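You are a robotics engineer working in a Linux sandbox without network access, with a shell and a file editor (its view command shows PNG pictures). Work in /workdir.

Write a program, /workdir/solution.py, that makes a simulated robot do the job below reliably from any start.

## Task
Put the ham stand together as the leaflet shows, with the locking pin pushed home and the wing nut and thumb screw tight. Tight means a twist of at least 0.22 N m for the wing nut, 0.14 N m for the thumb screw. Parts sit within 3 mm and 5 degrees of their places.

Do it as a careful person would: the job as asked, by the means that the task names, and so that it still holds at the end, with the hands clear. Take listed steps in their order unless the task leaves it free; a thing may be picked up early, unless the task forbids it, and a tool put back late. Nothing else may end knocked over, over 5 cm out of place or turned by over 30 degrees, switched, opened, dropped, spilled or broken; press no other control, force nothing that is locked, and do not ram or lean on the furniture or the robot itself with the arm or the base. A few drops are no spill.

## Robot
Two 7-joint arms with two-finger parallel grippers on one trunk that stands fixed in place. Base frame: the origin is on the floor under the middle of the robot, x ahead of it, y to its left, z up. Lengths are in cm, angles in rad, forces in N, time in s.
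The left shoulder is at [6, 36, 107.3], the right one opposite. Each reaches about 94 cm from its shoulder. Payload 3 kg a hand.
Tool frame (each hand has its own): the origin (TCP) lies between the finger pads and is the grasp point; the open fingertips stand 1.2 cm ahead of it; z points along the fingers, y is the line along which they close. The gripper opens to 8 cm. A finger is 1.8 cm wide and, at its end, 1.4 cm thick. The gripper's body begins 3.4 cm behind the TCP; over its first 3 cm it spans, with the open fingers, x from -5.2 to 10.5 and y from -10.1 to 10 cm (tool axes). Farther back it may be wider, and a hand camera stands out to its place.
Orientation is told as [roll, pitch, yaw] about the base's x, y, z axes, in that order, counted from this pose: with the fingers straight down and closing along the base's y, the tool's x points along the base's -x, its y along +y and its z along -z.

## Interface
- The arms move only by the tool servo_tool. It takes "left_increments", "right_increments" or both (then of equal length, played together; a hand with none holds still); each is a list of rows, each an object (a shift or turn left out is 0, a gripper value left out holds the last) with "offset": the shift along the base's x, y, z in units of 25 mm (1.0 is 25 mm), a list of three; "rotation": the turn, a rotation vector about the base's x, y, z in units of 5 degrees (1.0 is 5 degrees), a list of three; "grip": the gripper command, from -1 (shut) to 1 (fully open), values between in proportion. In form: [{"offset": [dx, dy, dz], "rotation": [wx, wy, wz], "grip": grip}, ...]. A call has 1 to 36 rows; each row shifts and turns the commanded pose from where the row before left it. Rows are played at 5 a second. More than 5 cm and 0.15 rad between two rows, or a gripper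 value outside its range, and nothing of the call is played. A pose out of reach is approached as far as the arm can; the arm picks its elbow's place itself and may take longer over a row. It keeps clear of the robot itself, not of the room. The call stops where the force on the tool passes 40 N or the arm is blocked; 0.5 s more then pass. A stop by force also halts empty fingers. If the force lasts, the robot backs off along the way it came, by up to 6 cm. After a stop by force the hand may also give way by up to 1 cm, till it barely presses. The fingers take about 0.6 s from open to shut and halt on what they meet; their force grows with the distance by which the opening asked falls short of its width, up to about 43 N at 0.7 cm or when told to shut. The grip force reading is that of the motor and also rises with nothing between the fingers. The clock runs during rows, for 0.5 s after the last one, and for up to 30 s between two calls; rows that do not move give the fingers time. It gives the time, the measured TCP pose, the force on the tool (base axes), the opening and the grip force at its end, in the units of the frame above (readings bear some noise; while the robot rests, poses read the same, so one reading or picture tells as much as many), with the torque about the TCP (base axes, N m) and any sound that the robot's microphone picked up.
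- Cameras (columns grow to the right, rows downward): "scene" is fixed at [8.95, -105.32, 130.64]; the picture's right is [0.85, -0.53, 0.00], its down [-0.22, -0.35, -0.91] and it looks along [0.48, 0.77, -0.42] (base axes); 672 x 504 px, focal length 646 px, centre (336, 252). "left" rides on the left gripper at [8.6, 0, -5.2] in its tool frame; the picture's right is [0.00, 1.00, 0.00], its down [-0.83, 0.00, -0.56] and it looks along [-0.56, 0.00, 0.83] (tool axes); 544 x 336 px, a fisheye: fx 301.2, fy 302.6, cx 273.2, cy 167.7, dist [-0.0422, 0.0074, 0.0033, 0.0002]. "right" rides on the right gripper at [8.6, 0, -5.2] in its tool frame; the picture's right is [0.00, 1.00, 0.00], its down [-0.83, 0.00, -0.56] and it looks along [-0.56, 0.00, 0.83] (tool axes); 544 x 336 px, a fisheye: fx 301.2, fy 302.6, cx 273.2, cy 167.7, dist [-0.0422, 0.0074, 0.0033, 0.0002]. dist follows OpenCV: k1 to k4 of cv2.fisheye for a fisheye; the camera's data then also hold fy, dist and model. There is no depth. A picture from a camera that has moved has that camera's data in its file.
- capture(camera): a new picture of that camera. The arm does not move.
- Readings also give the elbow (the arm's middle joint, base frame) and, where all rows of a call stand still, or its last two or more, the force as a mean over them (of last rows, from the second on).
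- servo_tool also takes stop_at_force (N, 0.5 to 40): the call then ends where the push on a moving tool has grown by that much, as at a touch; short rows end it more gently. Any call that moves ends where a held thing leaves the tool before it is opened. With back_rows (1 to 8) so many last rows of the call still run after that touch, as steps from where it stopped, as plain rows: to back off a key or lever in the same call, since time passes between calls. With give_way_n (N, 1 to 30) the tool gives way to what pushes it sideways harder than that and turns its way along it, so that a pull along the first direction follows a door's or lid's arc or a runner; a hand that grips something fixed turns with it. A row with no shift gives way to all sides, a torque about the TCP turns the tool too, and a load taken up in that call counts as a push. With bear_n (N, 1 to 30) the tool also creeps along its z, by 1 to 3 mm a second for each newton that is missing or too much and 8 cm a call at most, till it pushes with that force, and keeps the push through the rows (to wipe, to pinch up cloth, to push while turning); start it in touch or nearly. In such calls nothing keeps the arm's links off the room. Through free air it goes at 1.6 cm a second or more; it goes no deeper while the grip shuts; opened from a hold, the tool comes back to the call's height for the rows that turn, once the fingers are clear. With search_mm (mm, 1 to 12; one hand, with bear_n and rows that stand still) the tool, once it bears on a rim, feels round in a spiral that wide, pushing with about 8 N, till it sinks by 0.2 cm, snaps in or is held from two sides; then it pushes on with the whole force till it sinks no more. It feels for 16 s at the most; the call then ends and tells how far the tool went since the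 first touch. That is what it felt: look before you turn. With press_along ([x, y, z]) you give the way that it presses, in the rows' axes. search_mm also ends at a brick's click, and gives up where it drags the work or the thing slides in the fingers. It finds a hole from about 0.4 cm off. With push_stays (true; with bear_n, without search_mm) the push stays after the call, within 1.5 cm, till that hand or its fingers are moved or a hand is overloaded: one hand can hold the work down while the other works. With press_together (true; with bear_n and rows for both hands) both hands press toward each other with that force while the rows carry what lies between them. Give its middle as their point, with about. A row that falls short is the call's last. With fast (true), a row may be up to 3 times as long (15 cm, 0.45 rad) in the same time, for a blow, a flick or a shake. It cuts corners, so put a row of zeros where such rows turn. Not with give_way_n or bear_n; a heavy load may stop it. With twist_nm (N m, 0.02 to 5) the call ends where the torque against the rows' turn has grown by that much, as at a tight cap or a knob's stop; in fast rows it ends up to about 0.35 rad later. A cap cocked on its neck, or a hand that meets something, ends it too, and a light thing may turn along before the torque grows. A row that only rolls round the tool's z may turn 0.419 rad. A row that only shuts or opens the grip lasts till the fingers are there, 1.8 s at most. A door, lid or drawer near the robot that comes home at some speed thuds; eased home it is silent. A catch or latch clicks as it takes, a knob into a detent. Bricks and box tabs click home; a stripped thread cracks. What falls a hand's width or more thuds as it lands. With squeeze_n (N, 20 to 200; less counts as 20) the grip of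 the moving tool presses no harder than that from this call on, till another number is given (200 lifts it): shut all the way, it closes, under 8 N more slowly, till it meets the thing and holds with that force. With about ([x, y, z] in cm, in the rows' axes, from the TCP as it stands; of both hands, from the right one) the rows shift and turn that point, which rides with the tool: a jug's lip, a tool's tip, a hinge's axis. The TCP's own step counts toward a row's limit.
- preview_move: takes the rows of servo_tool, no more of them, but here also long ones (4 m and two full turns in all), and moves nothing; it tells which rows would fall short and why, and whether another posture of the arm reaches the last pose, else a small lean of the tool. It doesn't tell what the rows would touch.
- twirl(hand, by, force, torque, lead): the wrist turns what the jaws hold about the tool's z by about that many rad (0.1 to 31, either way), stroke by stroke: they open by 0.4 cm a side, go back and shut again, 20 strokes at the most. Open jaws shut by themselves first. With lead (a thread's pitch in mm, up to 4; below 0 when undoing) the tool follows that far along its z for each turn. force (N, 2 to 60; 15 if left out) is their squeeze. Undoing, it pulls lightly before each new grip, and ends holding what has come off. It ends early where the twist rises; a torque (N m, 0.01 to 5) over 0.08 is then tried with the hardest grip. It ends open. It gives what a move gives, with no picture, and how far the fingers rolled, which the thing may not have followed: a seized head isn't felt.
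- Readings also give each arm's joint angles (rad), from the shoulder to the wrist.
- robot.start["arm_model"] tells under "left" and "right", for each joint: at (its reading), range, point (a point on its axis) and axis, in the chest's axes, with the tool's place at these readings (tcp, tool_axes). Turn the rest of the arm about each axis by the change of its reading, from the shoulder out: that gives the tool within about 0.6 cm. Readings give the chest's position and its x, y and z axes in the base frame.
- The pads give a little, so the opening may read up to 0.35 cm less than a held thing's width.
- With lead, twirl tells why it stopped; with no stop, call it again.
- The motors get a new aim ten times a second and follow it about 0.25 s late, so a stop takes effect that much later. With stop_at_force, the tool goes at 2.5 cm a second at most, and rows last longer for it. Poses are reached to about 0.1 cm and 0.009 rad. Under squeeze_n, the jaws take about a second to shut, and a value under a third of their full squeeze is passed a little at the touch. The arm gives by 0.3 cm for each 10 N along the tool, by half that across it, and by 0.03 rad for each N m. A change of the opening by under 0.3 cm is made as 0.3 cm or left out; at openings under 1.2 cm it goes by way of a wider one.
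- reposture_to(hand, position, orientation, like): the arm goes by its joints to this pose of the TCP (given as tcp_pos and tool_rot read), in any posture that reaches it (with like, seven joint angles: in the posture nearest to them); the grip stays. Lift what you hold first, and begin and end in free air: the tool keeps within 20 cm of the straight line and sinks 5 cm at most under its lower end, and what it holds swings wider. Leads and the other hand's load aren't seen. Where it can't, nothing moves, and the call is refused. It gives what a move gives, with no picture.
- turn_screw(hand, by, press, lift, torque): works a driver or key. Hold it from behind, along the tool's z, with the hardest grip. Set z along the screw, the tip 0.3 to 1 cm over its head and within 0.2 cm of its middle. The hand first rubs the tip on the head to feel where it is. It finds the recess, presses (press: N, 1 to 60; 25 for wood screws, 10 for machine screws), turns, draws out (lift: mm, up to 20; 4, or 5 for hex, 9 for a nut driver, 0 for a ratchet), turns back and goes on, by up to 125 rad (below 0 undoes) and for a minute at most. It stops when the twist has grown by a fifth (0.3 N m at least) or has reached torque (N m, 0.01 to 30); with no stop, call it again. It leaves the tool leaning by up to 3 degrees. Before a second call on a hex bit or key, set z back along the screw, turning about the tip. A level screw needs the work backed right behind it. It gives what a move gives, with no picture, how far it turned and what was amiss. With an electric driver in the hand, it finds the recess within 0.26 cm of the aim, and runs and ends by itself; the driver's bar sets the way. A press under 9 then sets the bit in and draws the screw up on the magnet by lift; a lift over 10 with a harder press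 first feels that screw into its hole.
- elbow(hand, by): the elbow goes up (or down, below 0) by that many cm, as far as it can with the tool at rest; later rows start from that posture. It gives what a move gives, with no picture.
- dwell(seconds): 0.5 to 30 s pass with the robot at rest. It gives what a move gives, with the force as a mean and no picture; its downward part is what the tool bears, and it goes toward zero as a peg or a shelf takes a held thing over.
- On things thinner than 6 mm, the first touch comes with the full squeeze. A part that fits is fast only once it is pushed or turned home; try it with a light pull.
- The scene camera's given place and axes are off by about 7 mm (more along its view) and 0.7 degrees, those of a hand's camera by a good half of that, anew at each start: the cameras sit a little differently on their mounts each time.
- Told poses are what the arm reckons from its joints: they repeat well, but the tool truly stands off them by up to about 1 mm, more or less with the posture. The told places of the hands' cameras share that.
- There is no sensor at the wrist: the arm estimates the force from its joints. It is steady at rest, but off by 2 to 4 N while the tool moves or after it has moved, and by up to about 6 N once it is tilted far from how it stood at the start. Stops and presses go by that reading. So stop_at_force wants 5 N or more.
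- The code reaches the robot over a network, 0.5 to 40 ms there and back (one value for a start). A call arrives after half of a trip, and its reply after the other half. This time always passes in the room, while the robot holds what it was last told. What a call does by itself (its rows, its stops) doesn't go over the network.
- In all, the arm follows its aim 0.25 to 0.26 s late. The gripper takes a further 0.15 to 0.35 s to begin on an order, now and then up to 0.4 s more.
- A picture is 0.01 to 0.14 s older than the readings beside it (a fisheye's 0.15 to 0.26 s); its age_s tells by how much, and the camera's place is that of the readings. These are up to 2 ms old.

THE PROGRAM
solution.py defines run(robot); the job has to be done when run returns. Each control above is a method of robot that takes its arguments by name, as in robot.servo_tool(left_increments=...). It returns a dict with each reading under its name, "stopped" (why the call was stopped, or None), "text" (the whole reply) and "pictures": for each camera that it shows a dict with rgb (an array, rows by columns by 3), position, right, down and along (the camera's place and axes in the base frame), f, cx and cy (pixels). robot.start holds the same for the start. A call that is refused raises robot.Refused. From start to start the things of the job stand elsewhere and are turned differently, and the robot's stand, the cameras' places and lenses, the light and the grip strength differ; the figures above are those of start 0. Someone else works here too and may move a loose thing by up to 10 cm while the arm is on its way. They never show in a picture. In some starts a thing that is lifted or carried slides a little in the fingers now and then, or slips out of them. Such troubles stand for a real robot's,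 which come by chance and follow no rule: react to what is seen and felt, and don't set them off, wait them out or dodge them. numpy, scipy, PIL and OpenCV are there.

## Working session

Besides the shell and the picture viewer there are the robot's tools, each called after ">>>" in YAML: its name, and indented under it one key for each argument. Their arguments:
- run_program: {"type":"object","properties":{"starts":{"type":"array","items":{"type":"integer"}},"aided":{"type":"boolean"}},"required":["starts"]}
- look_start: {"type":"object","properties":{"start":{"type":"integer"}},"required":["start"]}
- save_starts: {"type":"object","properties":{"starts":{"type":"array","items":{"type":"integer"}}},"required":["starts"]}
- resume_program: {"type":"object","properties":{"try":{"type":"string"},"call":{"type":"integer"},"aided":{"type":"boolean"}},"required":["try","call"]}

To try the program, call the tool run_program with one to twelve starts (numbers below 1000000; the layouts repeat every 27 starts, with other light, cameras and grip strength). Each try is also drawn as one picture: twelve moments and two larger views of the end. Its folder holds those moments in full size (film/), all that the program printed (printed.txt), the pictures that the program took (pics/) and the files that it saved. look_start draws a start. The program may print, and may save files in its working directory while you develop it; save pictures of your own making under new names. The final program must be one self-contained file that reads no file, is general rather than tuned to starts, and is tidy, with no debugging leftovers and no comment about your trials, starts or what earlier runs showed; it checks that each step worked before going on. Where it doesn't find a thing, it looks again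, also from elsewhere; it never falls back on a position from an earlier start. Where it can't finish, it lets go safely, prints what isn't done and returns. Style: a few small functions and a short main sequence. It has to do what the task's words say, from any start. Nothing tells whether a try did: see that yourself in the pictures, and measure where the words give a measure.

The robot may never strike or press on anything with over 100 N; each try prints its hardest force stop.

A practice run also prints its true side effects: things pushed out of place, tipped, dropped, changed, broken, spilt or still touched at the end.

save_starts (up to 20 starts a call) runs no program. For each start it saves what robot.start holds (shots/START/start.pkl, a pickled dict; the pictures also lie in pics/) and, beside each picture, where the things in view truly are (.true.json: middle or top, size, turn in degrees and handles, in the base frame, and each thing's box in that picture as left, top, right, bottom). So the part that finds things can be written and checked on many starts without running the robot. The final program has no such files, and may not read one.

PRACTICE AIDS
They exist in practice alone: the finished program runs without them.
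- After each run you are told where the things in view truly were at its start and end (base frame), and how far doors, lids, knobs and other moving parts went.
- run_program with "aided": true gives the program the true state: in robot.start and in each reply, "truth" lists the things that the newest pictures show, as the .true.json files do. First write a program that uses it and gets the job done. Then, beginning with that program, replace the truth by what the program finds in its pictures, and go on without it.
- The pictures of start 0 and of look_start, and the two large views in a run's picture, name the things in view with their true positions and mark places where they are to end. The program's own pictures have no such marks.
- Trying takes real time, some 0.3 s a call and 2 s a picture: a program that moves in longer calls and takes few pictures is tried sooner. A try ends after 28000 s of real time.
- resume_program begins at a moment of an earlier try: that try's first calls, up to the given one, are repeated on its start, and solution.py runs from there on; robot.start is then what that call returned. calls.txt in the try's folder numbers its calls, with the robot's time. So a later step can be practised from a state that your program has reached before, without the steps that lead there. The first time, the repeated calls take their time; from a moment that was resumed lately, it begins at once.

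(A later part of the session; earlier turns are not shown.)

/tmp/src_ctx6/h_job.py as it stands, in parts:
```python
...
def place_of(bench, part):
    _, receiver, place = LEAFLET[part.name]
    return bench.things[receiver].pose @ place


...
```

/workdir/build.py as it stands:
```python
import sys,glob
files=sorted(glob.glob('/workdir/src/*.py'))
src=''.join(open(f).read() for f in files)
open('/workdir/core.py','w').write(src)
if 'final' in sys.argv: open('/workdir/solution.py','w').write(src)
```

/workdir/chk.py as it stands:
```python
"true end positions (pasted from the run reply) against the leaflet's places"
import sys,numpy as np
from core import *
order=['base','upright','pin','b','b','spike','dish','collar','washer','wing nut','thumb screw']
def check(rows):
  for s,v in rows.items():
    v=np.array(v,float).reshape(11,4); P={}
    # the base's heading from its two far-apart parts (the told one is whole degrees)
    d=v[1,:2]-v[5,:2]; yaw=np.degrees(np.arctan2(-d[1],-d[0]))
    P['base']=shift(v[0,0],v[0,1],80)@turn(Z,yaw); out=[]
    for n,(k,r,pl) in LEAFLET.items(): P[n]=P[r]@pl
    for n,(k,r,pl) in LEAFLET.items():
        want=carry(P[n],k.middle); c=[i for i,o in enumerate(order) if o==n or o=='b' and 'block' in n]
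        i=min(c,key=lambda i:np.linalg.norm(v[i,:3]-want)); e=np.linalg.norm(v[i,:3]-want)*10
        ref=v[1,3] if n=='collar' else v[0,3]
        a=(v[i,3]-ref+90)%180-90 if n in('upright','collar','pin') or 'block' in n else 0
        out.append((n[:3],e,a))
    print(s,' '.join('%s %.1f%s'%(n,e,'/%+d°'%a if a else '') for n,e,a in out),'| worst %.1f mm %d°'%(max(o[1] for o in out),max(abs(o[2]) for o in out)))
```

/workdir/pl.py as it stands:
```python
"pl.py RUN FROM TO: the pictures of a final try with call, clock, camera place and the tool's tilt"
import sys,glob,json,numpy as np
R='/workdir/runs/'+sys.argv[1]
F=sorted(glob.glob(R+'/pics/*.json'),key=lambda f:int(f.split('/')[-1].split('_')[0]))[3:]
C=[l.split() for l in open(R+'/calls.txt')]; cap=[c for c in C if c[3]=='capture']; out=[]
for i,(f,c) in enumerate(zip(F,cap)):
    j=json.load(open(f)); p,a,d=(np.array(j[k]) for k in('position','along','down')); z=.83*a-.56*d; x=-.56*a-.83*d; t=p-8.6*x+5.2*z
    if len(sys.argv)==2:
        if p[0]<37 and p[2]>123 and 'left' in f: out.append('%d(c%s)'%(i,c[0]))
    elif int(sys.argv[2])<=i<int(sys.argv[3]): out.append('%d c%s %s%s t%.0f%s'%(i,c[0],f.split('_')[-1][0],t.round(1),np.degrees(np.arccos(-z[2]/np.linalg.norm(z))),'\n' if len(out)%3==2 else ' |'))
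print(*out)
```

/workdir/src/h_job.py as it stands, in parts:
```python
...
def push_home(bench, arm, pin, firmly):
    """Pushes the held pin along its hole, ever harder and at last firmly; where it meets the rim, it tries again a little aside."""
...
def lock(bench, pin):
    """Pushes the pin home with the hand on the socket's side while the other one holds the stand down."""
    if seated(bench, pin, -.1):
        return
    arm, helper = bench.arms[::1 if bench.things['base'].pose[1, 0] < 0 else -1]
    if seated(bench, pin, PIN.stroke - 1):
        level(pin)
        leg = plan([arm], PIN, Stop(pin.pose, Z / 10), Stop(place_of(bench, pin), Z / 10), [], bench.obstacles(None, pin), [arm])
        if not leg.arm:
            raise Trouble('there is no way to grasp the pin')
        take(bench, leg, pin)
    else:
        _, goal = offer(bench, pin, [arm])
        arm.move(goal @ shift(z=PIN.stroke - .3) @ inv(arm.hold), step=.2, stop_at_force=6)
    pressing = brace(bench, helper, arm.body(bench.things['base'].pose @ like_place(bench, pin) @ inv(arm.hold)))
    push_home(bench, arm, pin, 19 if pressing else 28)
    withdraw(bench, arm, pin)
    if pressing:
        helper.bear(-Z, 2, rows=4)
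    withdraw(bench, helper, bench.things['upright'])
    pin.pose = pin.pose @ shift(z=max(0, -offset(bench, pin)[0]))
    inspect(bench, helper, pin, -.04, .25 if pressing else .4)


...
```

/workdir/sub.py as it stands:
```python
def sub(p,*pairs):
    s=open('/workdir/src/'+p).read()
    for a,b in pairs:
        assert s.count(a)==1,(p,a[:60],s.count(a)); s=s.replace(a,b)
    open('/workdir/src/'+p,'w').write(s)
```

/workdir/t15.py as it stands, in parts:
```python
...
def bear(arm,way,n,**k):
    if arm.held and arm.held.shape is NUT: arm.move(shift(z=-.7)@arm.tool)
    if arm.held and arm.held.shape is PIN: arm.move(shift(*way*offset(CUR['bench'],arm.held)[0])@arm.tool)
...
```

>>> resume_program:
  try: "053_start382"
  call: 330
  aided: true

```text
start 382: the program ran to its end; ended at 659 s after 12 calls; force stops 0; side effects: none; picture: runs/058_start382/film.png
truly, at the start (base frame, cm): ham stand base middle [60.0, -12.5, 83.5], turned 91.0 degrees; upright arm middle [75.0, 37.1, 92.4], turned -90.0 degrees; locking pin middle [60.6, 22.0, 83.2], turned -90.0 degrees; cradle block middle [76.4, 22.5, 83.6], turned -90.0 degrees; cradle block middle [76.4, 14.5, 83.6], turned -90.0 degrees; steel spike middle [69.5, 12.5, 82.9], turned -90.0 degrees; drip dish middle [58.7, 37.5, 82.4], turned -90.0 degrees; hoof collar middle [67.0, 31.5, 85.3], turned -90.0 degrees; brass washer middle [58.5, 16.2, 82.4], turned -90.0 degrees; wing nut middle [54.9, 16.8, 82.1], turned 94.0 degrees; thumb screw middle [63.0, 12.5, 82.5], turned -90.0 degrees; ham stand parts board middle [66.5, 27.0, 81.7], turned -90.0 degrees; coffee pot middle [64.0, 58.0, 90.0], turned -40.0 degrees
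truly, at the end (base frame, cm): ham stand base middle [57.2, -11.9, 83.5], turned 91.0 degrees; upright arm middle [57.3, -23.0, 92.0], turned 91.0 degrees; locking pin middle [59.9, -25.3, 85.2], turned 92.0 degrees; cradle block middle [52.4, 0.6, 84.3], turned -89.0 degrees; cradle block middle [61.6, 0.6, 84.3], turned 91.0 degrees; steel spike middle [57.1, 0.6, 83.5], turned 61.0 degrees; drip dish middle [57.2, -12.0, 83.3], turned -89.0 degrees; hoof collar middle [67.0, 31.5, 85.3], turned -90.0 degrees; thumb screw middle [63.0, 12.5, 82.5], turned -90.0 degrees; ball of churro dough middle [85.8, -24.7, 82.2], turned 180.0 degrees; juice glass middle [90.0, -38.0, 83.3], turned 180.0 degrees; leaflet middle [65.5, -58.0, 93.3], turned -95.0 degrees; small clay dish middle [90.0, -5.0, 81.8], turned 180.0 degrees; orange half middle [85.5, -51.5, 81.8], turned -180.0 degrees; orange half middle [94.0, -51.5, 81.8], turned -180.0 degrees
ease 652.6 None [-12.6, -0.7, 2.2] [6.5, 0.3, 0.4] [61.86, -25.25, 85.74] 1.9 [('ham s', [57.1, -11.9, 83.5]), ('locki', [59.6, -25.3, 85.2]), ('steel', [57.0, 0.6, 83.5])] []
open right 653.7 None [-10.6, -0.2, 2.1] [4.1, 1.0, 1.0] [61.82, -25.15, 85.71] 2.77 [('ham s', [57.1, -11.9, 83.5]), ('locki', [59.8, -25.3, 85.2]), ('steel', [57.0, 0.6, 83.5])] []
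back right 654.6 None [-8.4, -0.3, 1.6] [-0.1, 0.8, 0.4] [62.17, -25.11, 86.53] 2.8 [('ham s', [57.2, -11.9, 83.5]), ('locki', [59.9, -25.3, 85.2]), ('steel', [57.1, 0.6, 83.5])] []
back right 655.9 None [-8.4, -0.3, 1.7] [0.3, 1.2, -0.6] [63.7, -25.06, 89.18] 2.8 [('ham s', [57.2, -11.9, 83.5]), ('locki', [59.9, -25.3, 85.2]), ('steel', [57.1, 0.6, 83.5])] []
open left 657.7 None [-1.5, -0.3, 1.6] [0.2, 1.2, -0.6] [63.71, -25.08, 89.19] 2.8 [('ham s', [57.2, -11.9, 83.5]), ('locki', [59.9, -25.3, 85.2]), ('steel', [57.1, 0.6, 83.5])] []
back left 659.2 None [-0.1, -0.7, 2.8] [0.3, 1.2, -0.6] [63.72, -25.08, 89.18] 2.8 [('ham s', [57.2, -11.9, 83.5]), ('locki', [59.9, -25.3, 85.2]), ('steel', [57.1, 0.6, 83.5])] []
```

```bash
cd /workdir; cp keep/final_v5.py solution.py
```

```text
(no output)
```

```bash
cd /workdir; export OMP_NUM_THREADS=1; cat > p.py <<'E'
from sub import sub
sub('h_job.py',
('''    push_home(bench, arm, pin, 19 if pressing else 28)
''','''    push_home(bench, arm, pin, 19 if pressing else 28)
    arm.bear(-place_of(bench, pin)[:3, 2], 5, rows=6)       # a hand that still pushes lifts the stand as it draws back
'''))
E
python p.py; python build.py final; cp solution.py keep/final_v6.py; rm -rf keep/src_v6; cp -r src keep/src_v6; diff keep/final_v5.py solution.py; awk 'length>160' solution.py; timeout 300 python t15.py pin 25 0
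```

```text
1732a1733
>     arm.bear(-place_of(bench, pin)[:3, 2], 5, rows=6)       # a hand that still pushes lifts the stand as it draws back
             fold=ROUND, stroke=2.4, pinches=[((0, 0, 3.55), Y, 2.9, 0), ((0, 0, 1.3), Y, .72, 5)], rests=[(X, 68.6), (X, 180), (X, 96)], steady=2, step=.15, plain=True)
25 8s  SLIDE pin:r30H45~^Traceback (most recent call last):
  File "/workdir/t15.py", line 57, in <module>
    for a in bench.arms: bench.park(a)
                         ~~~~~~~~~~^^^
  File "/workdir/core.py", line 1028, in park
    self.travel(arm, rest)
    ~~~~~~~~~~~^^^^^^^^^^^
  File "/workdir/core.py", line 1013, in travel
    arm.travel(to, self.obstacles(arm))
    ~~~~~~~~~~^^^^^^^^^^^^^^^^^^^^^^^^^
  File "/workdir/core.py", line 609, in travel
    corners, poses = self.route(to, end, things), [self.tool]
                     ~~~~~~~~~~^^^^^^^^^^^^^^^^^
  File "/workdir/core.py", line 601, in route
    raise NoWay('the %s arm finds no free way' % self.side)
core.NoWay: the right arm finds no free way
```

```bash
cd /workdir; export OMP_NUM_THREADS=1; cat > p.py <<'E'
from sub import sub
sub('b_parts.py',(''' .72, 5)], rests=[(X, 68.6), (X, 180), (X, 96)], steady=2''',''' .72, 5)],
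             rests=[(X, 68.6), (X, 180), (X, 96)], steady=2'''))
E
python p.py; python build.py final; cp solution.py keep/final_v6.py; rm -rf keep/src_v6; cp -r src keep/src_v6; (timeout 400 python t15.py all 25 0 3 > /tmp/o1 2>&1 &  timeout 400 python t15.py all 6 21 23 > /tmp/o2 2>&1; wait); cat /tmp/o1 /tmp/o2; cmp solution.py core.py && echo same
```

```text
25 51s  SLIDE fir:r0 sec:l30 spi:l1 dis:r0 upr:l45 pin:r30H45 col:r0 was:r1 win:r43(8)Tr60Wr0 thu:r0Tr200Wr0
0 53s  fir:l15 sec:l15r0 spi:r14 dis:l~0 upr:l0 pin:l30(10)H0 col:l~0 was:r0 win:l28(11)Tr80Wl10 thu:l0Tr200Wr0
3 71s  fir:r30(8) sec:r30(7)r0 spi:r1 dis:r15 upr:l44 pin:l30H0 col:r~15 was:r0 win:SHOVEr15(11)l~15(9)Tr80~Wr32 thu:r1Tr200Wr0
6 81s  fir:r30(9) sec:l0r15^ spi:r1 dis:l15r0 upr:l16l15(9)r~15 pin:l~30(8)H0 col:l30 was:r0 win:l2l29(7)Tr80Wr0 thu:r0Tr200Wr0
21 48s  fir:l30(8) sec:l0r0 spi:r15 dis:l30 upr:l0 pin:l30H0 col:l~16 was:r0 win:l6(14)Tr80Wl10 thu:r1Tr200Wr0
23 54s  fir:l15(7)r0 sec:l45(8)r0 spi:l0r0 dis:l~15r0 upr:l7(14)r0 pin:l30H0 col:l15 was:r0 win:l15Tr80Wr0 thu:r15Tr200Wr0
same
```

>>> run_program:
  starts: [378,381,384,385,387,390,396,399,401,403,404,409]

```text
start 378: the program ran to its end; ended at 1640 s after 673 calls; force stops 0; side effects: none; picture: runs/059_start378/film.png
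truly, at the start (base frame, cm): ham stand base middle [63.9, -13.6, 83.5], turned -86.0 degrees; upright arm middle [75.0, 37.1, 92.4], turned -90.0 degrees; locking pin middle [60.7, 22.0, 83.2], turned -90.0 degrees; cradle block middle [76.4, 22.5, 83.6], turned -90.0 degrees; cradle block middle [76.4, 14.5, 83.6], turned -90.0 degrees; steel spike middle [69.5, 12.5, 82.9], turned -90.0 degrees; drip dish middle [58.7, 37.5, 82.4], turned -90.0 degrees; hoof collar middle [67.0, 31.5, 85.3], turned -90.0 degrees; brass washer middle [58.5, 16.2, 82.4], turned -90.0 degrees; wing nut middle [71.7, 20.2, 82.1], turned 88.0 degrees; thumb screw middle [63.0, 12.5, 82.5], turned -90.0 degrees; ham stand parts board middle [66.5, 27.0, 81.7], turned -90.0 degrees; coffee pot middle [64.0, 58.0, 90.0], turned -40.0 degrees; ball of churro dough middle [85.8, -24.7, 82.2], turned 180.0 degrees
truly, at the end (base frame, cm): ham stand base middle [63.9, -13.7, 83.5], turned -86.0 degrees; upright arm middle [63.1, -2.6, 92.0], turned -87.0 degrees; locking pin middle [60.5, -0.4, 85.2], turned -87.0 degrees; cradle block middle [69.3, -25.8, 84.3], turned 94.0 degrees; cradle block middle [60.1, -26.4, 84.3], turned -86.0 degrees; steel spike middle [64.7, -26.2, 83.5], turned 4.0 degrees; drip dish middle [63.8, -13.6, 83.3], turned -86.0 degrees; hoof collar middle [63.1, -2.6, 104.9], turned -87.0 degrees; brass washer middle [63.0, 0.4, 101.7], turned 52.0 degrees; wing nut middle [63.0, 0.4, 103.0], turned -72.0 degrees; thumb screw middle [63.3, -5.6, 108.6], turned -147.0 degrees; coffee pot middle [64.0, 58.0, 90.0], turned -40.0 degrees; leaflet middle [67.7, -60.2, 93.3], turned -93.0 degrees
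truly, parts that move: monday lid of the morning pill box turns from 0 (shut) to 110 (open) degrees: -0 at the start, -0 to -0 on the way, -0 at the end; churro maker crank turns from 0 (shut) to 360 (open) degrees: 0 at the start, 0 to 0 on the way, 0 at the end
The ham stand is together.

start 381: the program ran to its end; ended at 1616 s after 715 calls; force stops 0; side effects: none; picture: runs/059_start381/film.png
truly, at the start (base frame, cm): ham stand base middle [72.9, -27.6, 83.5], turned -90.0 degrees; upright arm middle [80.0, 22.1, 92.4], turned -90.0 degrees; locking pin middle [65.6, 7.0, 83.2], turned -90.0 degrees; cradle block middle [81.4, 7.5, 83.6], turned -90.0 degrees; cradle block middle [81.4, -0.5, 83.6], turned -90.0 degrees; steel spike middle [74.5, -2.5, 82.9], turned -90.0 degrees; drip dish middle [63.7, 22.5, 82.4], turned -90.0 degrees; hoof collar middle [72.0, 16.5, 85.3], turned -90.0 degrees; brass washer middle [63.5, 1.2, 82.4], turned -90.0 degrees; wing nut middle [58.1, -0.4, 81.1], turned 17.0 degrees; thumb screw middle [68.0, -2.5, 82.5], turned -90.0 degrees; ham stand parts board middle [71.5, 12.0, 81.7], turned -90.0 degrees; coffee pot middle [69.0, 43.0, 90.0], turned -40.0 degrees; ball of churro dough middle [90.8, -39.7, 82.2], turned 180.0 degrees; ripe tomato middle [89.7, 3.0, 82.4], turned -150.0 degrees; ripe tomato middle [95.1, 10.2, 82.5], turned -120.0 degrees
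truly, at the end (base frame, cm): ham stand base middle [72.9, -27.6, 83.5], turned -90.0 degrees; upright arm middle [72.9, -16.4, 92.0], turned -91.0 degrees; locking pin middle [70.3, -14.0, 85.2], turned -90.0 degrees; cradle block middle [77.5, -40.1, 84.3], turned 90.0 degrees; cradle block middle [68.3, -40.1, 84.3], turned -91.0 degrees; steel spike middle [72.9, -40.1, 83.5], turned 0.0 degrees; drip dish middle [72.9, -27.5, 83.3], turned -90.0 degrees; hoof collar middle [72.8, -16.4, 104.9], turned -90.0 degrees; brass washer middle [72.9, -13.5, 101.7], turned -31.0 degrees; wing nut middle [72.9, -13.5, 103.0], turned -10.0 degrees; thumb screw middle [72.8, -19.5, 108.6], turned 88.0 degrees; coffee pot middle [69.0, 43.0, 90.0], turned -40.0 degrees
The ham stand is together.

start 384: the program ran to its end; ended at 1652 s after 755 calls; force stops 0; side effects: none; picture: runs/059_start384/film.png
truly, at the start (base frame, cm): ham stand base middle [71.8, -23.0, 83.5], turned -94.0 degrees; upright arm middle [96.8, 28.9, 85.2], turned 82.0 degrees; locking pin middle [65.7, 12.0, 83.2], turned -90.0 degrees; cradle block middle [81.4, 12.5, 83.6], turned -90.0 degrees; cradle block middle [81.4, 4.5, 83.6], turned -90.0 degrees; steel spike middle [74.5, 2.5, 82.9], turned -90.0 degrees; drip dish middle [59.5, 29.1, 82.4], turned -86.0 degrees; hoof collar middle [73.6, 21.8, 85.3], turned 178.0 degrees; brass washer middle [63.5, 6.2, 82.4], turned -90.0 degrees; wing nut middle [73.2, 11.0, 82.1], turned 95.0 degrees; thumb screw middle [68.0, 2.5, 82.5], turned -90.0 degrees; ham stand parts board middle [71.5, 17.0, 81.7], turned -90.0 degrees; coffee pot middle [69.0, 48.0, 90.0], turned -40.0 degrees
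truly, at the end (base frame, cm): ham stand base middle [71.8, -23.0, 83.5], turned -94.0 degrees; upright arm middle [72.6, -11.9, 92.0], turned -95.0 degrees; locking pin middle [70.2, -9.3, 85.2], turned -94.0 degrees; cradle block middle [75.5, -35.8, 84.3], turned 86.0 degrees; cradle block middle [66.3, -35.2, 84.3], turned -94.0 degrees; steel spike middle [70.9, -35.5, 83.5], turned 115.0 degrees; drip dish middle [71.8, -23.0, 83.3], turned 86.0 degrees; hoof collar middle [72.6, -11.8, 104.9], turned -93.0 degrees; brass washer middle [72.8, -8.9, 101.7], turned -153.0 degrees; wing nut middle [72.8, -8.9, 103.0], turned -44.0 degrees; thumb screw middle [72.4, -14.9, 108.6], turned 145.0 degrees; coffee pot middle [69.0, 48.0, 90.0], turned -40.0 degrees
truly, parts that move: bread grater crank turns from 0 (shut) to 360 (open) degrees: 0 at the start, 0 to 0 on the way, 0 at the end; monday lid of the morning pill box turns from 0 (shut) to 110 (open) degrees: -0 at the start, -0 to -0 on the way, -0 at the end
The ham stand is together.

start 385: the program ran to its end; ended at 1522 s after 688 calls; force stops 0; side effects: none; picture: runs/059_start385/film.png
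truly, at the start (base frame, cm): ham stand base middle [70.3, -34.4, 83.5], turned -98.0 degrees; upright arm middle [80.0, 17.1, 92.4], turned -90.0 degrees; locking pin middle [65.7, 2.0, 83.2], turned -90.0 degrees; cradle block middle [81.4, 2.5, 83.6], turned -90.0 degrees; cradle block middle [81.4, -5.5, 83.6], turned -90.0 degrees; steel spike middle [74.5, -7.5, 82.9], turned -90.0 degrees; drip dish middle [63.7, 17.5, 82.4], turned -90.0 degrees; hoof collar middle [72.0, 11.5, 85.3], turned -90.0 degrees; brass washer middle [63.5, -3.8, 82.4], turned -90.0 degrees; wing nut middle [80.8, 10.0, 82.1], turned 172.0 degrees; thumb screw middle [68.0, -7.5, 82.5], turned -90.0 degrees; ham stand parts board middle [71.5, 7.0, 81.7], turned -90.0 degrees; coffee pot middle [69.0, 38.0, 90.0], turned -40.0 degrees; ripe tomato middle [89.7, -2.0, 82.4], turned -150.0 degrees; ripe tomato middle [95.1, 5.2, 82.5], turned -120.0 degrees
truly, at the end (base frame, cm): ham stand base middle [70.1, -34.6, 83.5], turned -98.0 degrees; upright arm middle [71.5, -23.5, 92.0], turned -98.0 degrees; locking pin middle [69.4, -20.8, 85.2], turned -98.0 degrees; cradle block middle [73.1, -47.6, 84.3], turned 82.0 degrees; cradle block middle [63.9, -46.3, 84.3], turned -98.0 degrees; steel spike middle [68.4, -47.0, 83.5], turned -7.0 degrees; drip dish middle [70.1, -34.6, 83.3], turned -97.0 degrees; hoof collar middle [71.6, -23.5, 104.9], turned -97.0 degrees; brass washer middle [72.0, -20.6, 101.7], turned -146.0 degrees; wing nut middle [72.0, -20.6, 103.0], turned -26.0 degrees; thumb screw middle [71.2, -26.5, 108.6], turned 112.0 degrees; coffee pot middle [69.0, 38.0, 90.0], turned -40.0 degrees
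The ham stand is together.

start 387: the program ran to its end; ended at 2247 s after 1155 calls; force stops 1, the hardest at 40 N; side effects: none; picture: runs/059_start387/film.png
truly, at the start (base frame, cm): ham stand base middle [70.5, -27.8, 83.5], turned -94.0 degrees; upright arm middle [80.0, 22.1, 92.4], turned -90.0 degrees; locking pin middle [65.7, 7.0, 83.2], turned -90.0 degrees; cradle block middle [81.4, 7.5, 83.6], turned -90.0 degrees; cradle block middle [81.4, -0.5, 83.6], turned -90.0 degrees; steel spike middle [74.5, -2.5, 82.9], turned -90.0 degrees; drip dish middle [59.5, 22.5, 82.4], turned 99.0 degrees; hoof collar middle [71.5, 24.8, 85.3], turned -149.0 degrees; brass washer middle [63.5, 1.2, 82.4], turned -90.0 degrees; wing nut middle [63.0, 12.5, 82.5], turned 0.0 degrees; thumb screw middle [68.0, -2.5, 82.5], turned -90.0 degrees; coffee pot middle [69.0, 43.0, 90.0], turned -40.0 degrees; ham stand parts board middle [71.5, 12.0, 81.7], turned -90.0 degrees; vitamin tablet middle [85.0, 44.0, 80.3], turned -155.0 degrees; clay dish on the table middle [95.0, 21.0, 81.8], turned 180.0 degrees; ripe tomato middle [89.7, 3.0, 82.4], turned -150.0 degrees
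truly, at the end (base frame, cm): ham stand base middle [70.0, -27.9, 83.5], turned -94.0 degrees; upright arm middle [70.7, -16.8, 92.0], turned -95.0 degrees; locking pin middle [68.4, -14.2, 85.2], turned -95.0 degrees; cradle block middle [73.8, -40.6, 84.3], turned 86.0 degrees; cradle block middle [64.7, -40.0, 84.3], turned -94.0 degrees; steel spike middle [69.3, -40.3, 83.5], turned -64.0 degrees; drip dish middle [70.0, -28.0, 83.3], turned 86.0 degrees; hoof collar middle [70.7, -16.7, 104.9], turned -97.0 degrees; brass washer middle [71.0, -13.8, 101.7], turned 174.0 degrees; wing nut middle [71.0, -13.8, 103.0], turned 179.0 degrees; thumb screw middle [70.3, -19.7, 108.6], turned -127.0 degrees; coffee pot middle [69.0, 43.0, 90.0], turned -40.0 degrees
truly, parts that move: churro maker crank turns from 0 (shut) to 360 (open) degrees: 0 at the start, 0 to 0 on the way, 0 at the end; monday lid of the morning pill box turns from 0 (shut) to 110 (open) degrees: -0 at the start, -0 to -0 on the way, -0 at the end
Trouble: the left arm falls short
Trouble: the left arm falls short
Trouble: the left arm falls short
Trouble: the left arm falls short
Trouble: the left arm falls short
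The ham stand is together.

start 390: the program ran to its end; ended at 1868 s after 857 calls; force stops 0; side effects: none; picture: runs/059_start390/film.png
truly, at the start (base frame, cm): ham stand base middle [74.7, -20.3, 83.5], turned -89.0 degrees; upright arm middle [85.0, 32.1, 92.4], turned -90.0 degrees; locking pin middle [70.7, 17.0, 83.2], turned -90.0 degrees; cradle block middle [86.4, 17.5, 83.6], turned -90.0 degrees; cradle block middle [86.4, 9.5, 83.6], turned -90.0 degrees; steel spike middle [79.5, 7.5, 82.9], turned -90.0 degrees; drip dish middle [68.7, 32.5, 82.4], turned -90.0 degrees; hoof collar middle [77.4, 32.2, 85.3], turned -95.0 degrees; brass washer middle [68.5, 11.2, 82.4], turned -90.0 degrees; wing nut middle [80.0, 13.0, 82.1], turned 70.0 degrees; thumb screw middle [73.0, 7.5, 82.5], turned -90.0 degrees; ham stand parts board middle [76.5, 22.0, 81.7], turned -90.0 degrees; coffee pot middle [74.0, 53.0, 90.0], turned -40.0 degrees
truly, at the end (base frame, cm): ham stand base middle [74.7, -20.3, 83.5], turned -89.0 degrees; upright arm middle [74.6, -9.2, 92.0], turned -90.0 degrees; locking pin middle [72.0, -6.8, 85.2], turned -90.0 degrees; cradle block middle [79.4, -32.8, 84.3], turned 91.0 degrees; cradle block middle [70.2, -32.9, 84.3], turned -89.0 degrees; steel spike middle [74.9, -32.8, 83.5], turned -150.0 degrees; drip dish middle [74.7, -20.4, 83.3], turned -89.0 degrees; hoof collar middle [74.6, -9.1, 104.9], turned -88.0 degrees; brass washer middle [74.6, -6.2, 101.7], turned -40.0 degrees; wing nut middle [74.6, -6.2, 103.0], turned -36.0 degrees; thumb screw middle [74.7, -12.2, 108.6], turned -118.0 degrees
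Trouble: the thumb screw does not go down
The ham stand is together.

start 396: the program ran to its end; ended at 1571 s after 694 calls; force stops 0; side effects: none; picture: runs/059_start396/film.png
truly, at the start (base frame, cm): ham stand base middle [62.9, -28.8, 83.5], turned -97.0 degrees; upright arm middle [75.0, 22.1, 92.4], turned -90.0 degrees; locking pin middle [60.7, 7.0, 83.2], turned -90.0 degrees; cradle block middle [76.4, 7.5, 83.6], turned -90.0 degrees; cradle block middle [76.4, -0.5, 83.6], turned -90.0 degrees; steel spike middle [69.5, -2.5, 82.9], turned -90.0 degrees; drip dish middle [58.7, 22.5, 82.4], turned -90.0 degrees; hoof collar middle [67.0, 16.5, 85.3], turned -90.0 degrees; brass washer middle [58.5, 1.2, 82.4], turned -90.0 degrees; wing nut middle [52.9, 12.1, 81.1], turned 176.0 degrees; thumb screw middle [63.0, -2.5, 82.5], turned -90.0 degrees; coffee pot middle [64.0, 43.0, 90.0], turned -40.0 degrees; ham stand parts board middle [66.5, 12.0, 81.7], turned -90.0 degrees; vitamin tablet middle [80.0, 44.0, 80.3], turned -155.0 degrees; vitamin tablet middle [80.0, 47.0, 80.3], turned -175.0 degrees; piece of stale bread middle [87.5, 38.2, 81.5], turned -146.0 degrees
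truly, at the end (base frame, cm): ham stand base middle [62.9, -28.8, 83.5], turned -97.0 degrees; upright arm middle [64.3, -17.7, 92.0], turned -98.0 degrees; locking pin middle [62.1, -15.0, 85.2], turned -98.0 degrees; cradle block middle [65.8, -41.8, 84.3], turned 82.0 degrees; cradle block middle [56.8, -40.5, 84.3], turned -97.0 degrees; steel spike middle [61.3, -41.1, 83.5], turned -37.0 degrees; drip dish middle [63.0, -28.7, 83.3], turned -98.0 degrees; hoof collar middle [64.3, -17.7, 104.9], turned -97.0 degrees; brass washer middle [64.8, -14.8, 101.7], turned -159.0 degrees; wing nut middle [64.7, -14.8, 103.0], turned -1.0 degrees; thumb screw middle [63.9, -20.7, 108.6], turned -128.0 degrees; coffee pot middle [64.0, 43.0, 90.0], turned -40.0 degrees; leaflet middle [64.3, -73.3, 93.3], turned -92.0 degrees
The ham stand is together.

start 399: the program ran to its end; ended at 2622 s after 1063 calls; force stops 0; side effects: none; picture: runs/059_start399/film.png
truly, at the start (base frame, cm): ham stand base middle [71.0, -13.1, 83.5], turned -91.0 degrees; upright arm middle [76.7, 40.2, 92.4], turned -14.0 degrees; locking pin middle [65.7, 22.0, 83.2], turned -90.0 degrees; cradle block middle [81.4, 22.5, 83.6], turned -90.0 degrees; cradle block middle [81.4, 14.5, 83.6], turned -90.0 degrees; steel spike middle [74.5, 12.5, 82.9], turned -90.0 degrees; drip dish middle [63.7, 37.5, 82.4], turned -90.0 degrees; hoof collar middle [72.0, 31.6, 85.3], turned -90.0 degrees; brass washer middle [63.5, 16.3, 82.4], turned -90.0 degrees; wing nut middle [86.5, 32.8, 80.8], turned 85.0 degrees; thumb screw middle [68.0, 12.5, 82.5], turned -90.0 degrees; ham stand parts board middle [71.5, 27.0, 81.7], turned -90.0 degrees; ball of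 churro dough middle [90.8, -24.7, 82.2], turned 180.0 degrees; coffee pot middle [69.0, 58.0, 90.0], turned -40.0 degrees; small clay dish middle [95.0, -5.0, 81.8], turned 180.0 degrees
truly, at the end (base frame, cm): ham stand base middle [71.0, -13.1, 83.5], turned -91.0 degrees; upright arm middle [71.1, -1.9, 92.0], turned -92.0 degrees; locking pin middle [68.7, 0.5, 85.2], turned -92.0 degrees; cradle block middle [75.4, -25.6, 84.3], turned 89.0 degrees; cradle block middle [66.2, -25.5, 84.3], turned -90.0 degrees; steel spike middle [70.8, -25.5, 83.5], turned 89.0 degrees; drip dish middle [71.1, -13.1, 83.3], turned 89.0 degrees; hoof collar middle [71.1, -2.0, 104.9], turned -91.0 degrees; brass washer middle [71.2, 1.0, 101.7], turned 29.0 degrees; wing nut middle [71.2, 1.0, 103.0], turned 146.0 degrees; thumb screw middle [71.1, -5.0, 108.6], turned -93.0 degrees; coffee pot middle [69.0, 58.0, 90.0], turned -40.0 degrees
Trouble: the dish is not in sight
Trouble: the second block has slipped out
Trouble: the collar has slipped out
Trouble: the jaws missed the wing nut
Trouble: the wing nut has slipped out
The ham stand is together.

start 401: the program ran to its end; ended at 2128 s after 936 calls; force stops 0; side effects: none; picture: runs/059_start401/film.png
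truly, at the start (base frame, cm): ham stand base middle [73.5, -18.5, 83.5], turned -94.0 degrees; upright arm middle [85.0, 32.1, 92.4], turned -90.0 degrees; locking pin middle [70.7, 17.0, 83.2], turned -90.0 degrees; cradle block middle [86.4, 17.5, 83.6], turned -90.0 degrees; cradle block middle [86.4, 9.5, 83.6], turned -90.0 degrees; steel spike middle [79.5, 7.5, 82.9], turned -90.0 degrees; drip dish middle [68.7, 32.5, 82.4], turned -90.0 degrees; hoof collar middle [77.0, 26.5, 85.3], turned -90.0 degrees; brass washer middle [68.5, 11.2, 82.4], turned -90.0 degrees; wing nut middle [68.0, 22.5, 82.5], turned 0.0 degrees; thumb screw middle [73.0, 7.5, 82.5], turned -90.0 degrees; coffee pot middle [74.0, 53.0, 90.0], turned -40.0 degrees; ham stand parts board middle [76.5, 22.0, 81.7], turned -90.0 degrees; ball of churro dough middle [95.8, -29.7, 82.2], turned 180.0 degrees
truly, at the end (base frame, cm): ham stand base middle [73.5, -18.5, 83.5], turned -94.0 degrees; upright arm middle [74.3, -7.3, 92.0], turned -95.0 degrees; locking pin middle [71.9, -4.8, 85.2], turned -95.0 degrees; cradle block middle [77.2, -31.2, 84.3], turned 86.0 degrees; cradle block middle [68.1, -30.6, 84.3], turned -94.0 degrees; steel spike middle [72.6, -31.0, 83.5], turned -71.0 degrees; drip dish middle [73.5, -18.5, 83.3], turned 85.0 degrees; hoof collar middle [74.2, -7.4, 104.9], turned -95.0 degrees; brass washer middle [74.5, -4.4, 101.7], turned -159.0 degrees; wing nut middle [74.5, -4.4, 103.0], turned -4.0 degrees; thumb screw middle [74.0, -10.4, 108.6], turned -36.0 degrees
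Trouble: the spike has slipped out
Trouble: the wing nut has slipped out
The ham stand is together.

start 403: the program ran to its end; ended at 1603 s after 687 calls; force stops 0; side effects: none; picture: runs/059_start403/film.png
truly, at the start (base frame, cm): ham stand base middle [72.0, -28.9, 83.5], turned 90.0 degrees; upright arm middle [75.0, 22.1, 92.4], turned -90.0 degrees; locking pin middle [60.7, 7.0, 83.2], turned -90.0 degrees; cradle block middle [76.4, 7.5, 83.6], turned -90.0 degrees; cradle block middle [76.4, -0.5, 83.6], turned -90.0 degrees; steel spike middle [69.5, -2.5, 82.9], turned -90.0 degrees; drip dish middle [55.9, 21.6, 82.4], turned -81.0 degrees; hoof collar middle [67.0, 16.5, 85.3], turned -90.0 degrees; brass washer middle [58.5, 1.2, 82.4], turned -90.0 degrees; wing nut middle [55.7, 10.0, 82.1], turned 1.0 degrees; thumb screw middle [63.0, -2.5, 82.5], turned -90.0 degrees; ham stand parts board middle [66.5, 12.0, 81.7], turned -90.0 degrees; coffee pot middle [64.0, 43.0, 90.0], turned -40.0 degrees; ripe tomato middle [84.7, 3.0, 82.4], turned -150.0 degrees; ball of churro dough middle [85.8, -39.7, 82.2], turned 180.0 degrees; ripe tomato middle [90.1, 10.2, 82.5], turned -120.0 degrees
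truly, at the end (base frame, cm): ham stand base middle [58.0, -26.7, 83.5], turned 85.0 degrees; upright arm middle [57.0, -37.8, 92.0], turned 84.0 degrees; locking pin middle [59.3, -40.4, 85.2], turned 84.0 degrees; cradle block middle [54.6, -13.8, 84.3], turned -95.0 degrees; cradle block middle [63.7, -14.6, 84.3], turned 85.0 degrees; steel spike middle [59.2, -14.2, 83.5], turned 115.0 degrees; drip dish middle [57.9, -26.6, 83.3], turned -95.0 degrees; hoof collar middle [57.1, -37.8, 104.9], turned 84.0 degrees; coffee pot middle [64.0, 43.0, 90.0], turned -40.0 degrees
The ham stand is together.

start 404: the program ran to its end; ended at 1708 s after 807 calls; force stops 0; side effects: none; picture: runs/059_start404/film.png
truly, at the start (base frame, cm): ham stand base middle [74.3, -34.4, 83.5], turned -83.0 degrees; upright arm middle [80.0, 17.1, 92.4], turned -90.0 degrees; locking pin middle [65.6, 2.0, 83.2], turned -90.0 degrees; cradle block middle [81.4, 2.5, 83.6], turned -90.0 degrees; cradle block middle [81.4, -5.5, 83.6], turned -90.0 degrees; steel spike middle [74.5, -7.5, 82.9], turned -90.0 degrees; drip dish middle [63.7, 17.5, 82.4], turned -90.0 degrees; hoof collar middle [72.0, 11.5, 85.3], turned -90.0 degrees; brass washer middle [63.5, -3.8, 82.4], turned -90.0 degrees; wing nut middle [61.9, 6.8, 82.1], turned -131.0 degrees; thumb screw middle [58.5, -7.9, 81.7], turned 170.0 degrees; coffee pot middle [69.0, 38.0, 90.0], turned -40.0 degrees; ham stand parts board middle [71.5, 7.0, 81.7], turned -90.0 degrees; vitamin tablet middle [85.0, 39.0, 80.3], turned -155.0 degrees; vitamin tablet middle [85.0, 42.0, 80.3], turned -175.0 degrees; piece of stale bread middle [92.4, 33.2, 81.5], turned -146.0 degrees
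truly, at the end (base frame, cm): ham stand base middle [74.3, -34.4, 83.5], turned -83.0 degrees; upright arm middle [73.0, -23.3, 92.0], turned -84.0 degrees; locking pin middle [70.2, -21.2, 85.2], turned -84.0 degrees; cradle block middle [80.3, -46.3, 84.3], turned 97.0 degrees; cradle block middle [71.2, -47.3, 84.3], turned -83.0 degrees; steel spike middle [75.8, -46.7, 83.5], turned -63.0 degrees; drip dish middle [74.4, -34.4, 83.3], turned 96.0 degrees; hoof collar middle [73.0, -23.3, 104.9], turned -83.0 degrees; brass washer middle [72.7, -20.3, 101.7], turned 7.0 degrees; wing nut middle [72.7, -20.4, 103.0], turned -24.0 degrees; thumb screw middle [73.4, -26.3, 108.6], turned -88.0 degrees; coffee pot middle [69.0, 38.0, 90.0], turned -40.0 degrees
truly, parts that move: churro maker crank turns from 0 (shut) to 360 (open) degrees: 0 at the start, 0 to 0 on the way, 0 at the end
Trouble: the spike has slipped out
The ham stand is together.

start 409: the program ran to its end; ended at 1625 s after 676 calls; force stops 0; side effects: none; picture: runs/059_start409/film.png
truly, at the start (base frame, cm): ham stand base middle [60.0, -12.5, 83.5], turned 91.0 degrees; upright arm middle [75.0, 37.1, 92.4], turned -90.0 degrees; locking pin middle [60.7, 22.0, 83.2], turned -90.0 degrees; cradle block middle [76.4, 22.5, 83.6], turned -90.0 degrees; cradle block middle [76.4, 14.5, 83.6], turned -90.0 degrees; steel spike middle [69.5, 12.5, 82.9], turned -90.0 degrees; drip dish middle [58.7, 37.5, 82.4], turned -90.0 degrees; hoof collar middle [67.0, 31.5, 85.3], turned -90.0 degrees; brass washer middle [58.5, 16.2, 82.4], turned -90.0 degrees; wing nut middle [55.0, 16.8, 82.1], turned 94.0 degrees; thumb screw middle [63.0, 12.5, 82.5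], turned -90.0 degrees; ham stand parts board middle [66.5, 27.0, 81.7], turned -90.0 degrees; coffee pot middle [64.0, 58.0, 90.0], turned -40.0 degrees; ball of churro dough middle [85.8, -24.7, 82.2], turned 180.0 degrees
truly, at the end (base frame, cm): ham stand base middle [56.9, -11.9, 83.5], turned 90.0 degrees; upright arm middle [57.0, -23.0, 92.0], turned 89.0 degrees; locking pin middle [59.5, -25.4, 85.2], turned 90.0 degrees; cradle block middle [52.2, 0.6, 84.3], turned -90.0 degrees; cradle block middle [61.4, 0.6, 84.3], turned 90.0 degrees; steel spike middle [56.8, 0.6, 83.5], turned 125.0 degrees; drip dish middle [56.9, -11.9, 83.3], turned 91.0 degrees; hoof collar middle [57.0, -23.0, 104.9], turned 89.0 degrees; brass washer middle [56.9, -25.9, 101.7], turned -151.0 degrees; wing nut middle [57.0, -26.0, 103.0], turned 105.0 degrees; thumb screw middle [57.1, -20.0, 108.6], turned 89.0 degrees; coffee pot middle [64.0, 58.0, 90.0], turned -40.0 degrees; leaflet middle [65.5, -58.1, 93.3], turned -95.0 degrees
Trouble: the upright has slipped out
The ham stand is together.
```

```bash
cd /workdir; cmp solution.py keep/final_v6.py && echo "solution = v6"; cat > c59.py <<'E'
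from chk import check
check({
378:[63.9,-13.7,83.5,-86,63.1,-2.6,92,-87,60.5,-.4,85.2,-87,69.3,-25.8,84.3,94,60.1,-26.4,84.3,-86,64.7,-26.2,83.5,0,63.8,-13.6,83.3,0,63.1,-2.6,104.9,-87,63,.4,101.7,0,63,.4,103,0,63.3,-5.6,108.6,0],
381:[72.9,-27.6,83.5,-90,72.9,-16.4,92,-91,70.3,-14,85.2,-90,77.5,-40.1,84.3,90,68.3,-40.1,84.3,-91,72.9,-40.1,83.5,0,72.9,-27.5,83.3,0,72.8,-16.4,104.9,-90,72.9,-13.5,101.7,0,72.9,-13.5,103,0,72.8,-19.5,108.6,0],
384:[71.8,-23,83.5,-94,72.6,-11.9,92,-95,70.2,-9.3,85.2,-94,75.5,-35.8,84.3,86,66.3,-35.2,84.3,-94,70.9,-35.5,83.5,0,71.8,-23,83.3,0,72.6,-11.8,104.9,-93,72.8,-8.9,101.7,0,72.8,-8.9,103,0,72.4,-14.9,108.6,0],
385:[70.1,-34.6,83.5,-98,71.5,-23.5,92,-98,69.4,-20.8,85.2,-98,73.1,-47.6,84.3,82,63.9,-46.3,84.3,-98,68.4,-47,83.5,0,70.1,-34.6,83.3,0,71.6,-23.5,104.9,-97,72,-20.6,101.7,0,72,-20.6,103,0,71.2,-26.5,108.6,0],
387:[70,-27.9,83.5,-94,70.7,-16.8,92,-95,68.4,-14.2,85.2,-95,73.8,-40.6,84.3,86,64.7,-40,84.3,-94,69.3,-40.3,83.5,0,70,-28,83.3,0,70.7,-16.7,104.9,-97,71,-13.8,101.7,0,71,-13.8,103,0,70.3,-19.7,108.6,0],
390:[74.7,-20.3,83.5,-89,74.6,-9.2,92,-90,72,-6.8,85.2,-90,79.4,-32.8,84.3,91,70.2,-32.9,84.3,-89,74.9,-32.8,83.5,0,74.7,-20.4,83.3,0,74.6,-9.1,104.9,-88,74.6,-6.2,101.7,0,74.6,-6.2,103,0,74.7,-12.2,108.6,0],
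396:[62.9,-28.8,83.5,-97,64.3,-17.7,92,-98,62.1,-15,85.2,-98,65.8,-41.8,84.3,82,56.8,-40.5,84.3,-97,61.3,-41.1,83.5,0,63,-28.7,83.3,0,64.3,-17.7,104.9,-97,64.8,-14.8,101.7,0,64.7,-14.8,103,0,63.9,-20.7,108.6,0],
399:[71,-13.1,83.5,-91,71.1,-1.9,92,-92,68.7,.5,85.2,-92,75.4,-25.6,84.3,89,66.2,-25.5,84.3,-90,70.8,-25.5,83.5,0,71.1,-13.1,83.3,0,71.1,-2,104.9,-91,71.2,1,101.7,0,71.2,1,103,0,71.1,-5,108.6,0],
401:[73.5,-18.5,83.5,-94,74.3,-7.3,92,-95,71.9,-4.8,85.2,-95,77.2,-31.2,84.3,86,68.1,-30.6,84.3,-94,72.6,-31,83.5,0,73.5,-18.5,83.3,0,74.2,-7.4,104.9,-95,74.5,-4.4,101.7,0,74.5,-4.4,103,0,74,-10.4,108.6,0],
404:[74.3,-34.4,83.5,-83,73,-23.3,92,-84,70.2,-21.2,85.2,-84,80.3,-46.3,84.3,97,71.2,-47.3,84.3,-83,75.8,-46.7,83.5,0,74.4,-34.4,83.3,0,73,-23.3,104.9,-83,72.7,-20.3,101.7,0,72.7,-20.4,103,0,73.4,-26.3,108.6,0],
409:[56.9,-11.9,83.5,90,57,-23,92,89,59.5,-25.4,85.2,90,52.2,.6,84.3,-90,61.4,.6,84.3,90,56.8,.6,83.5,0,56.9,-11.9,83.3,0,57,-23,104.9,89,56.9,-25.9,101.7,0,57,-26,103,0,57.1,-20,108.6,0]})
E
python c59.py | sed 's/ .*|//'; python pl.py 059_start403; python pl.py 059_start403 108 200 | tail -7; python pl.py 059_start387
```

```text
solution = v6
378 worst 1.4 mm 1°
381 worst 1.3 mm 1°
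384 worst 1.1 mm 2°
385 worst 1.2 mm 1°
387 worst 2.1 mm 2°
390 worst 1.3 mm 2°
396 worst 1.5 mm 1°
399 worst 1.1 mm 1°
401 worst 1.1 mm 1°
404 worst 1.6 mm 1°
409 worst 1.8 mm 1°
0(c4) 26(c94) 97(c650)
108 c686 r[ 56.7 -34.5 119.7] t0 |
0(c4) 106(c1008) 125(c1116)
```

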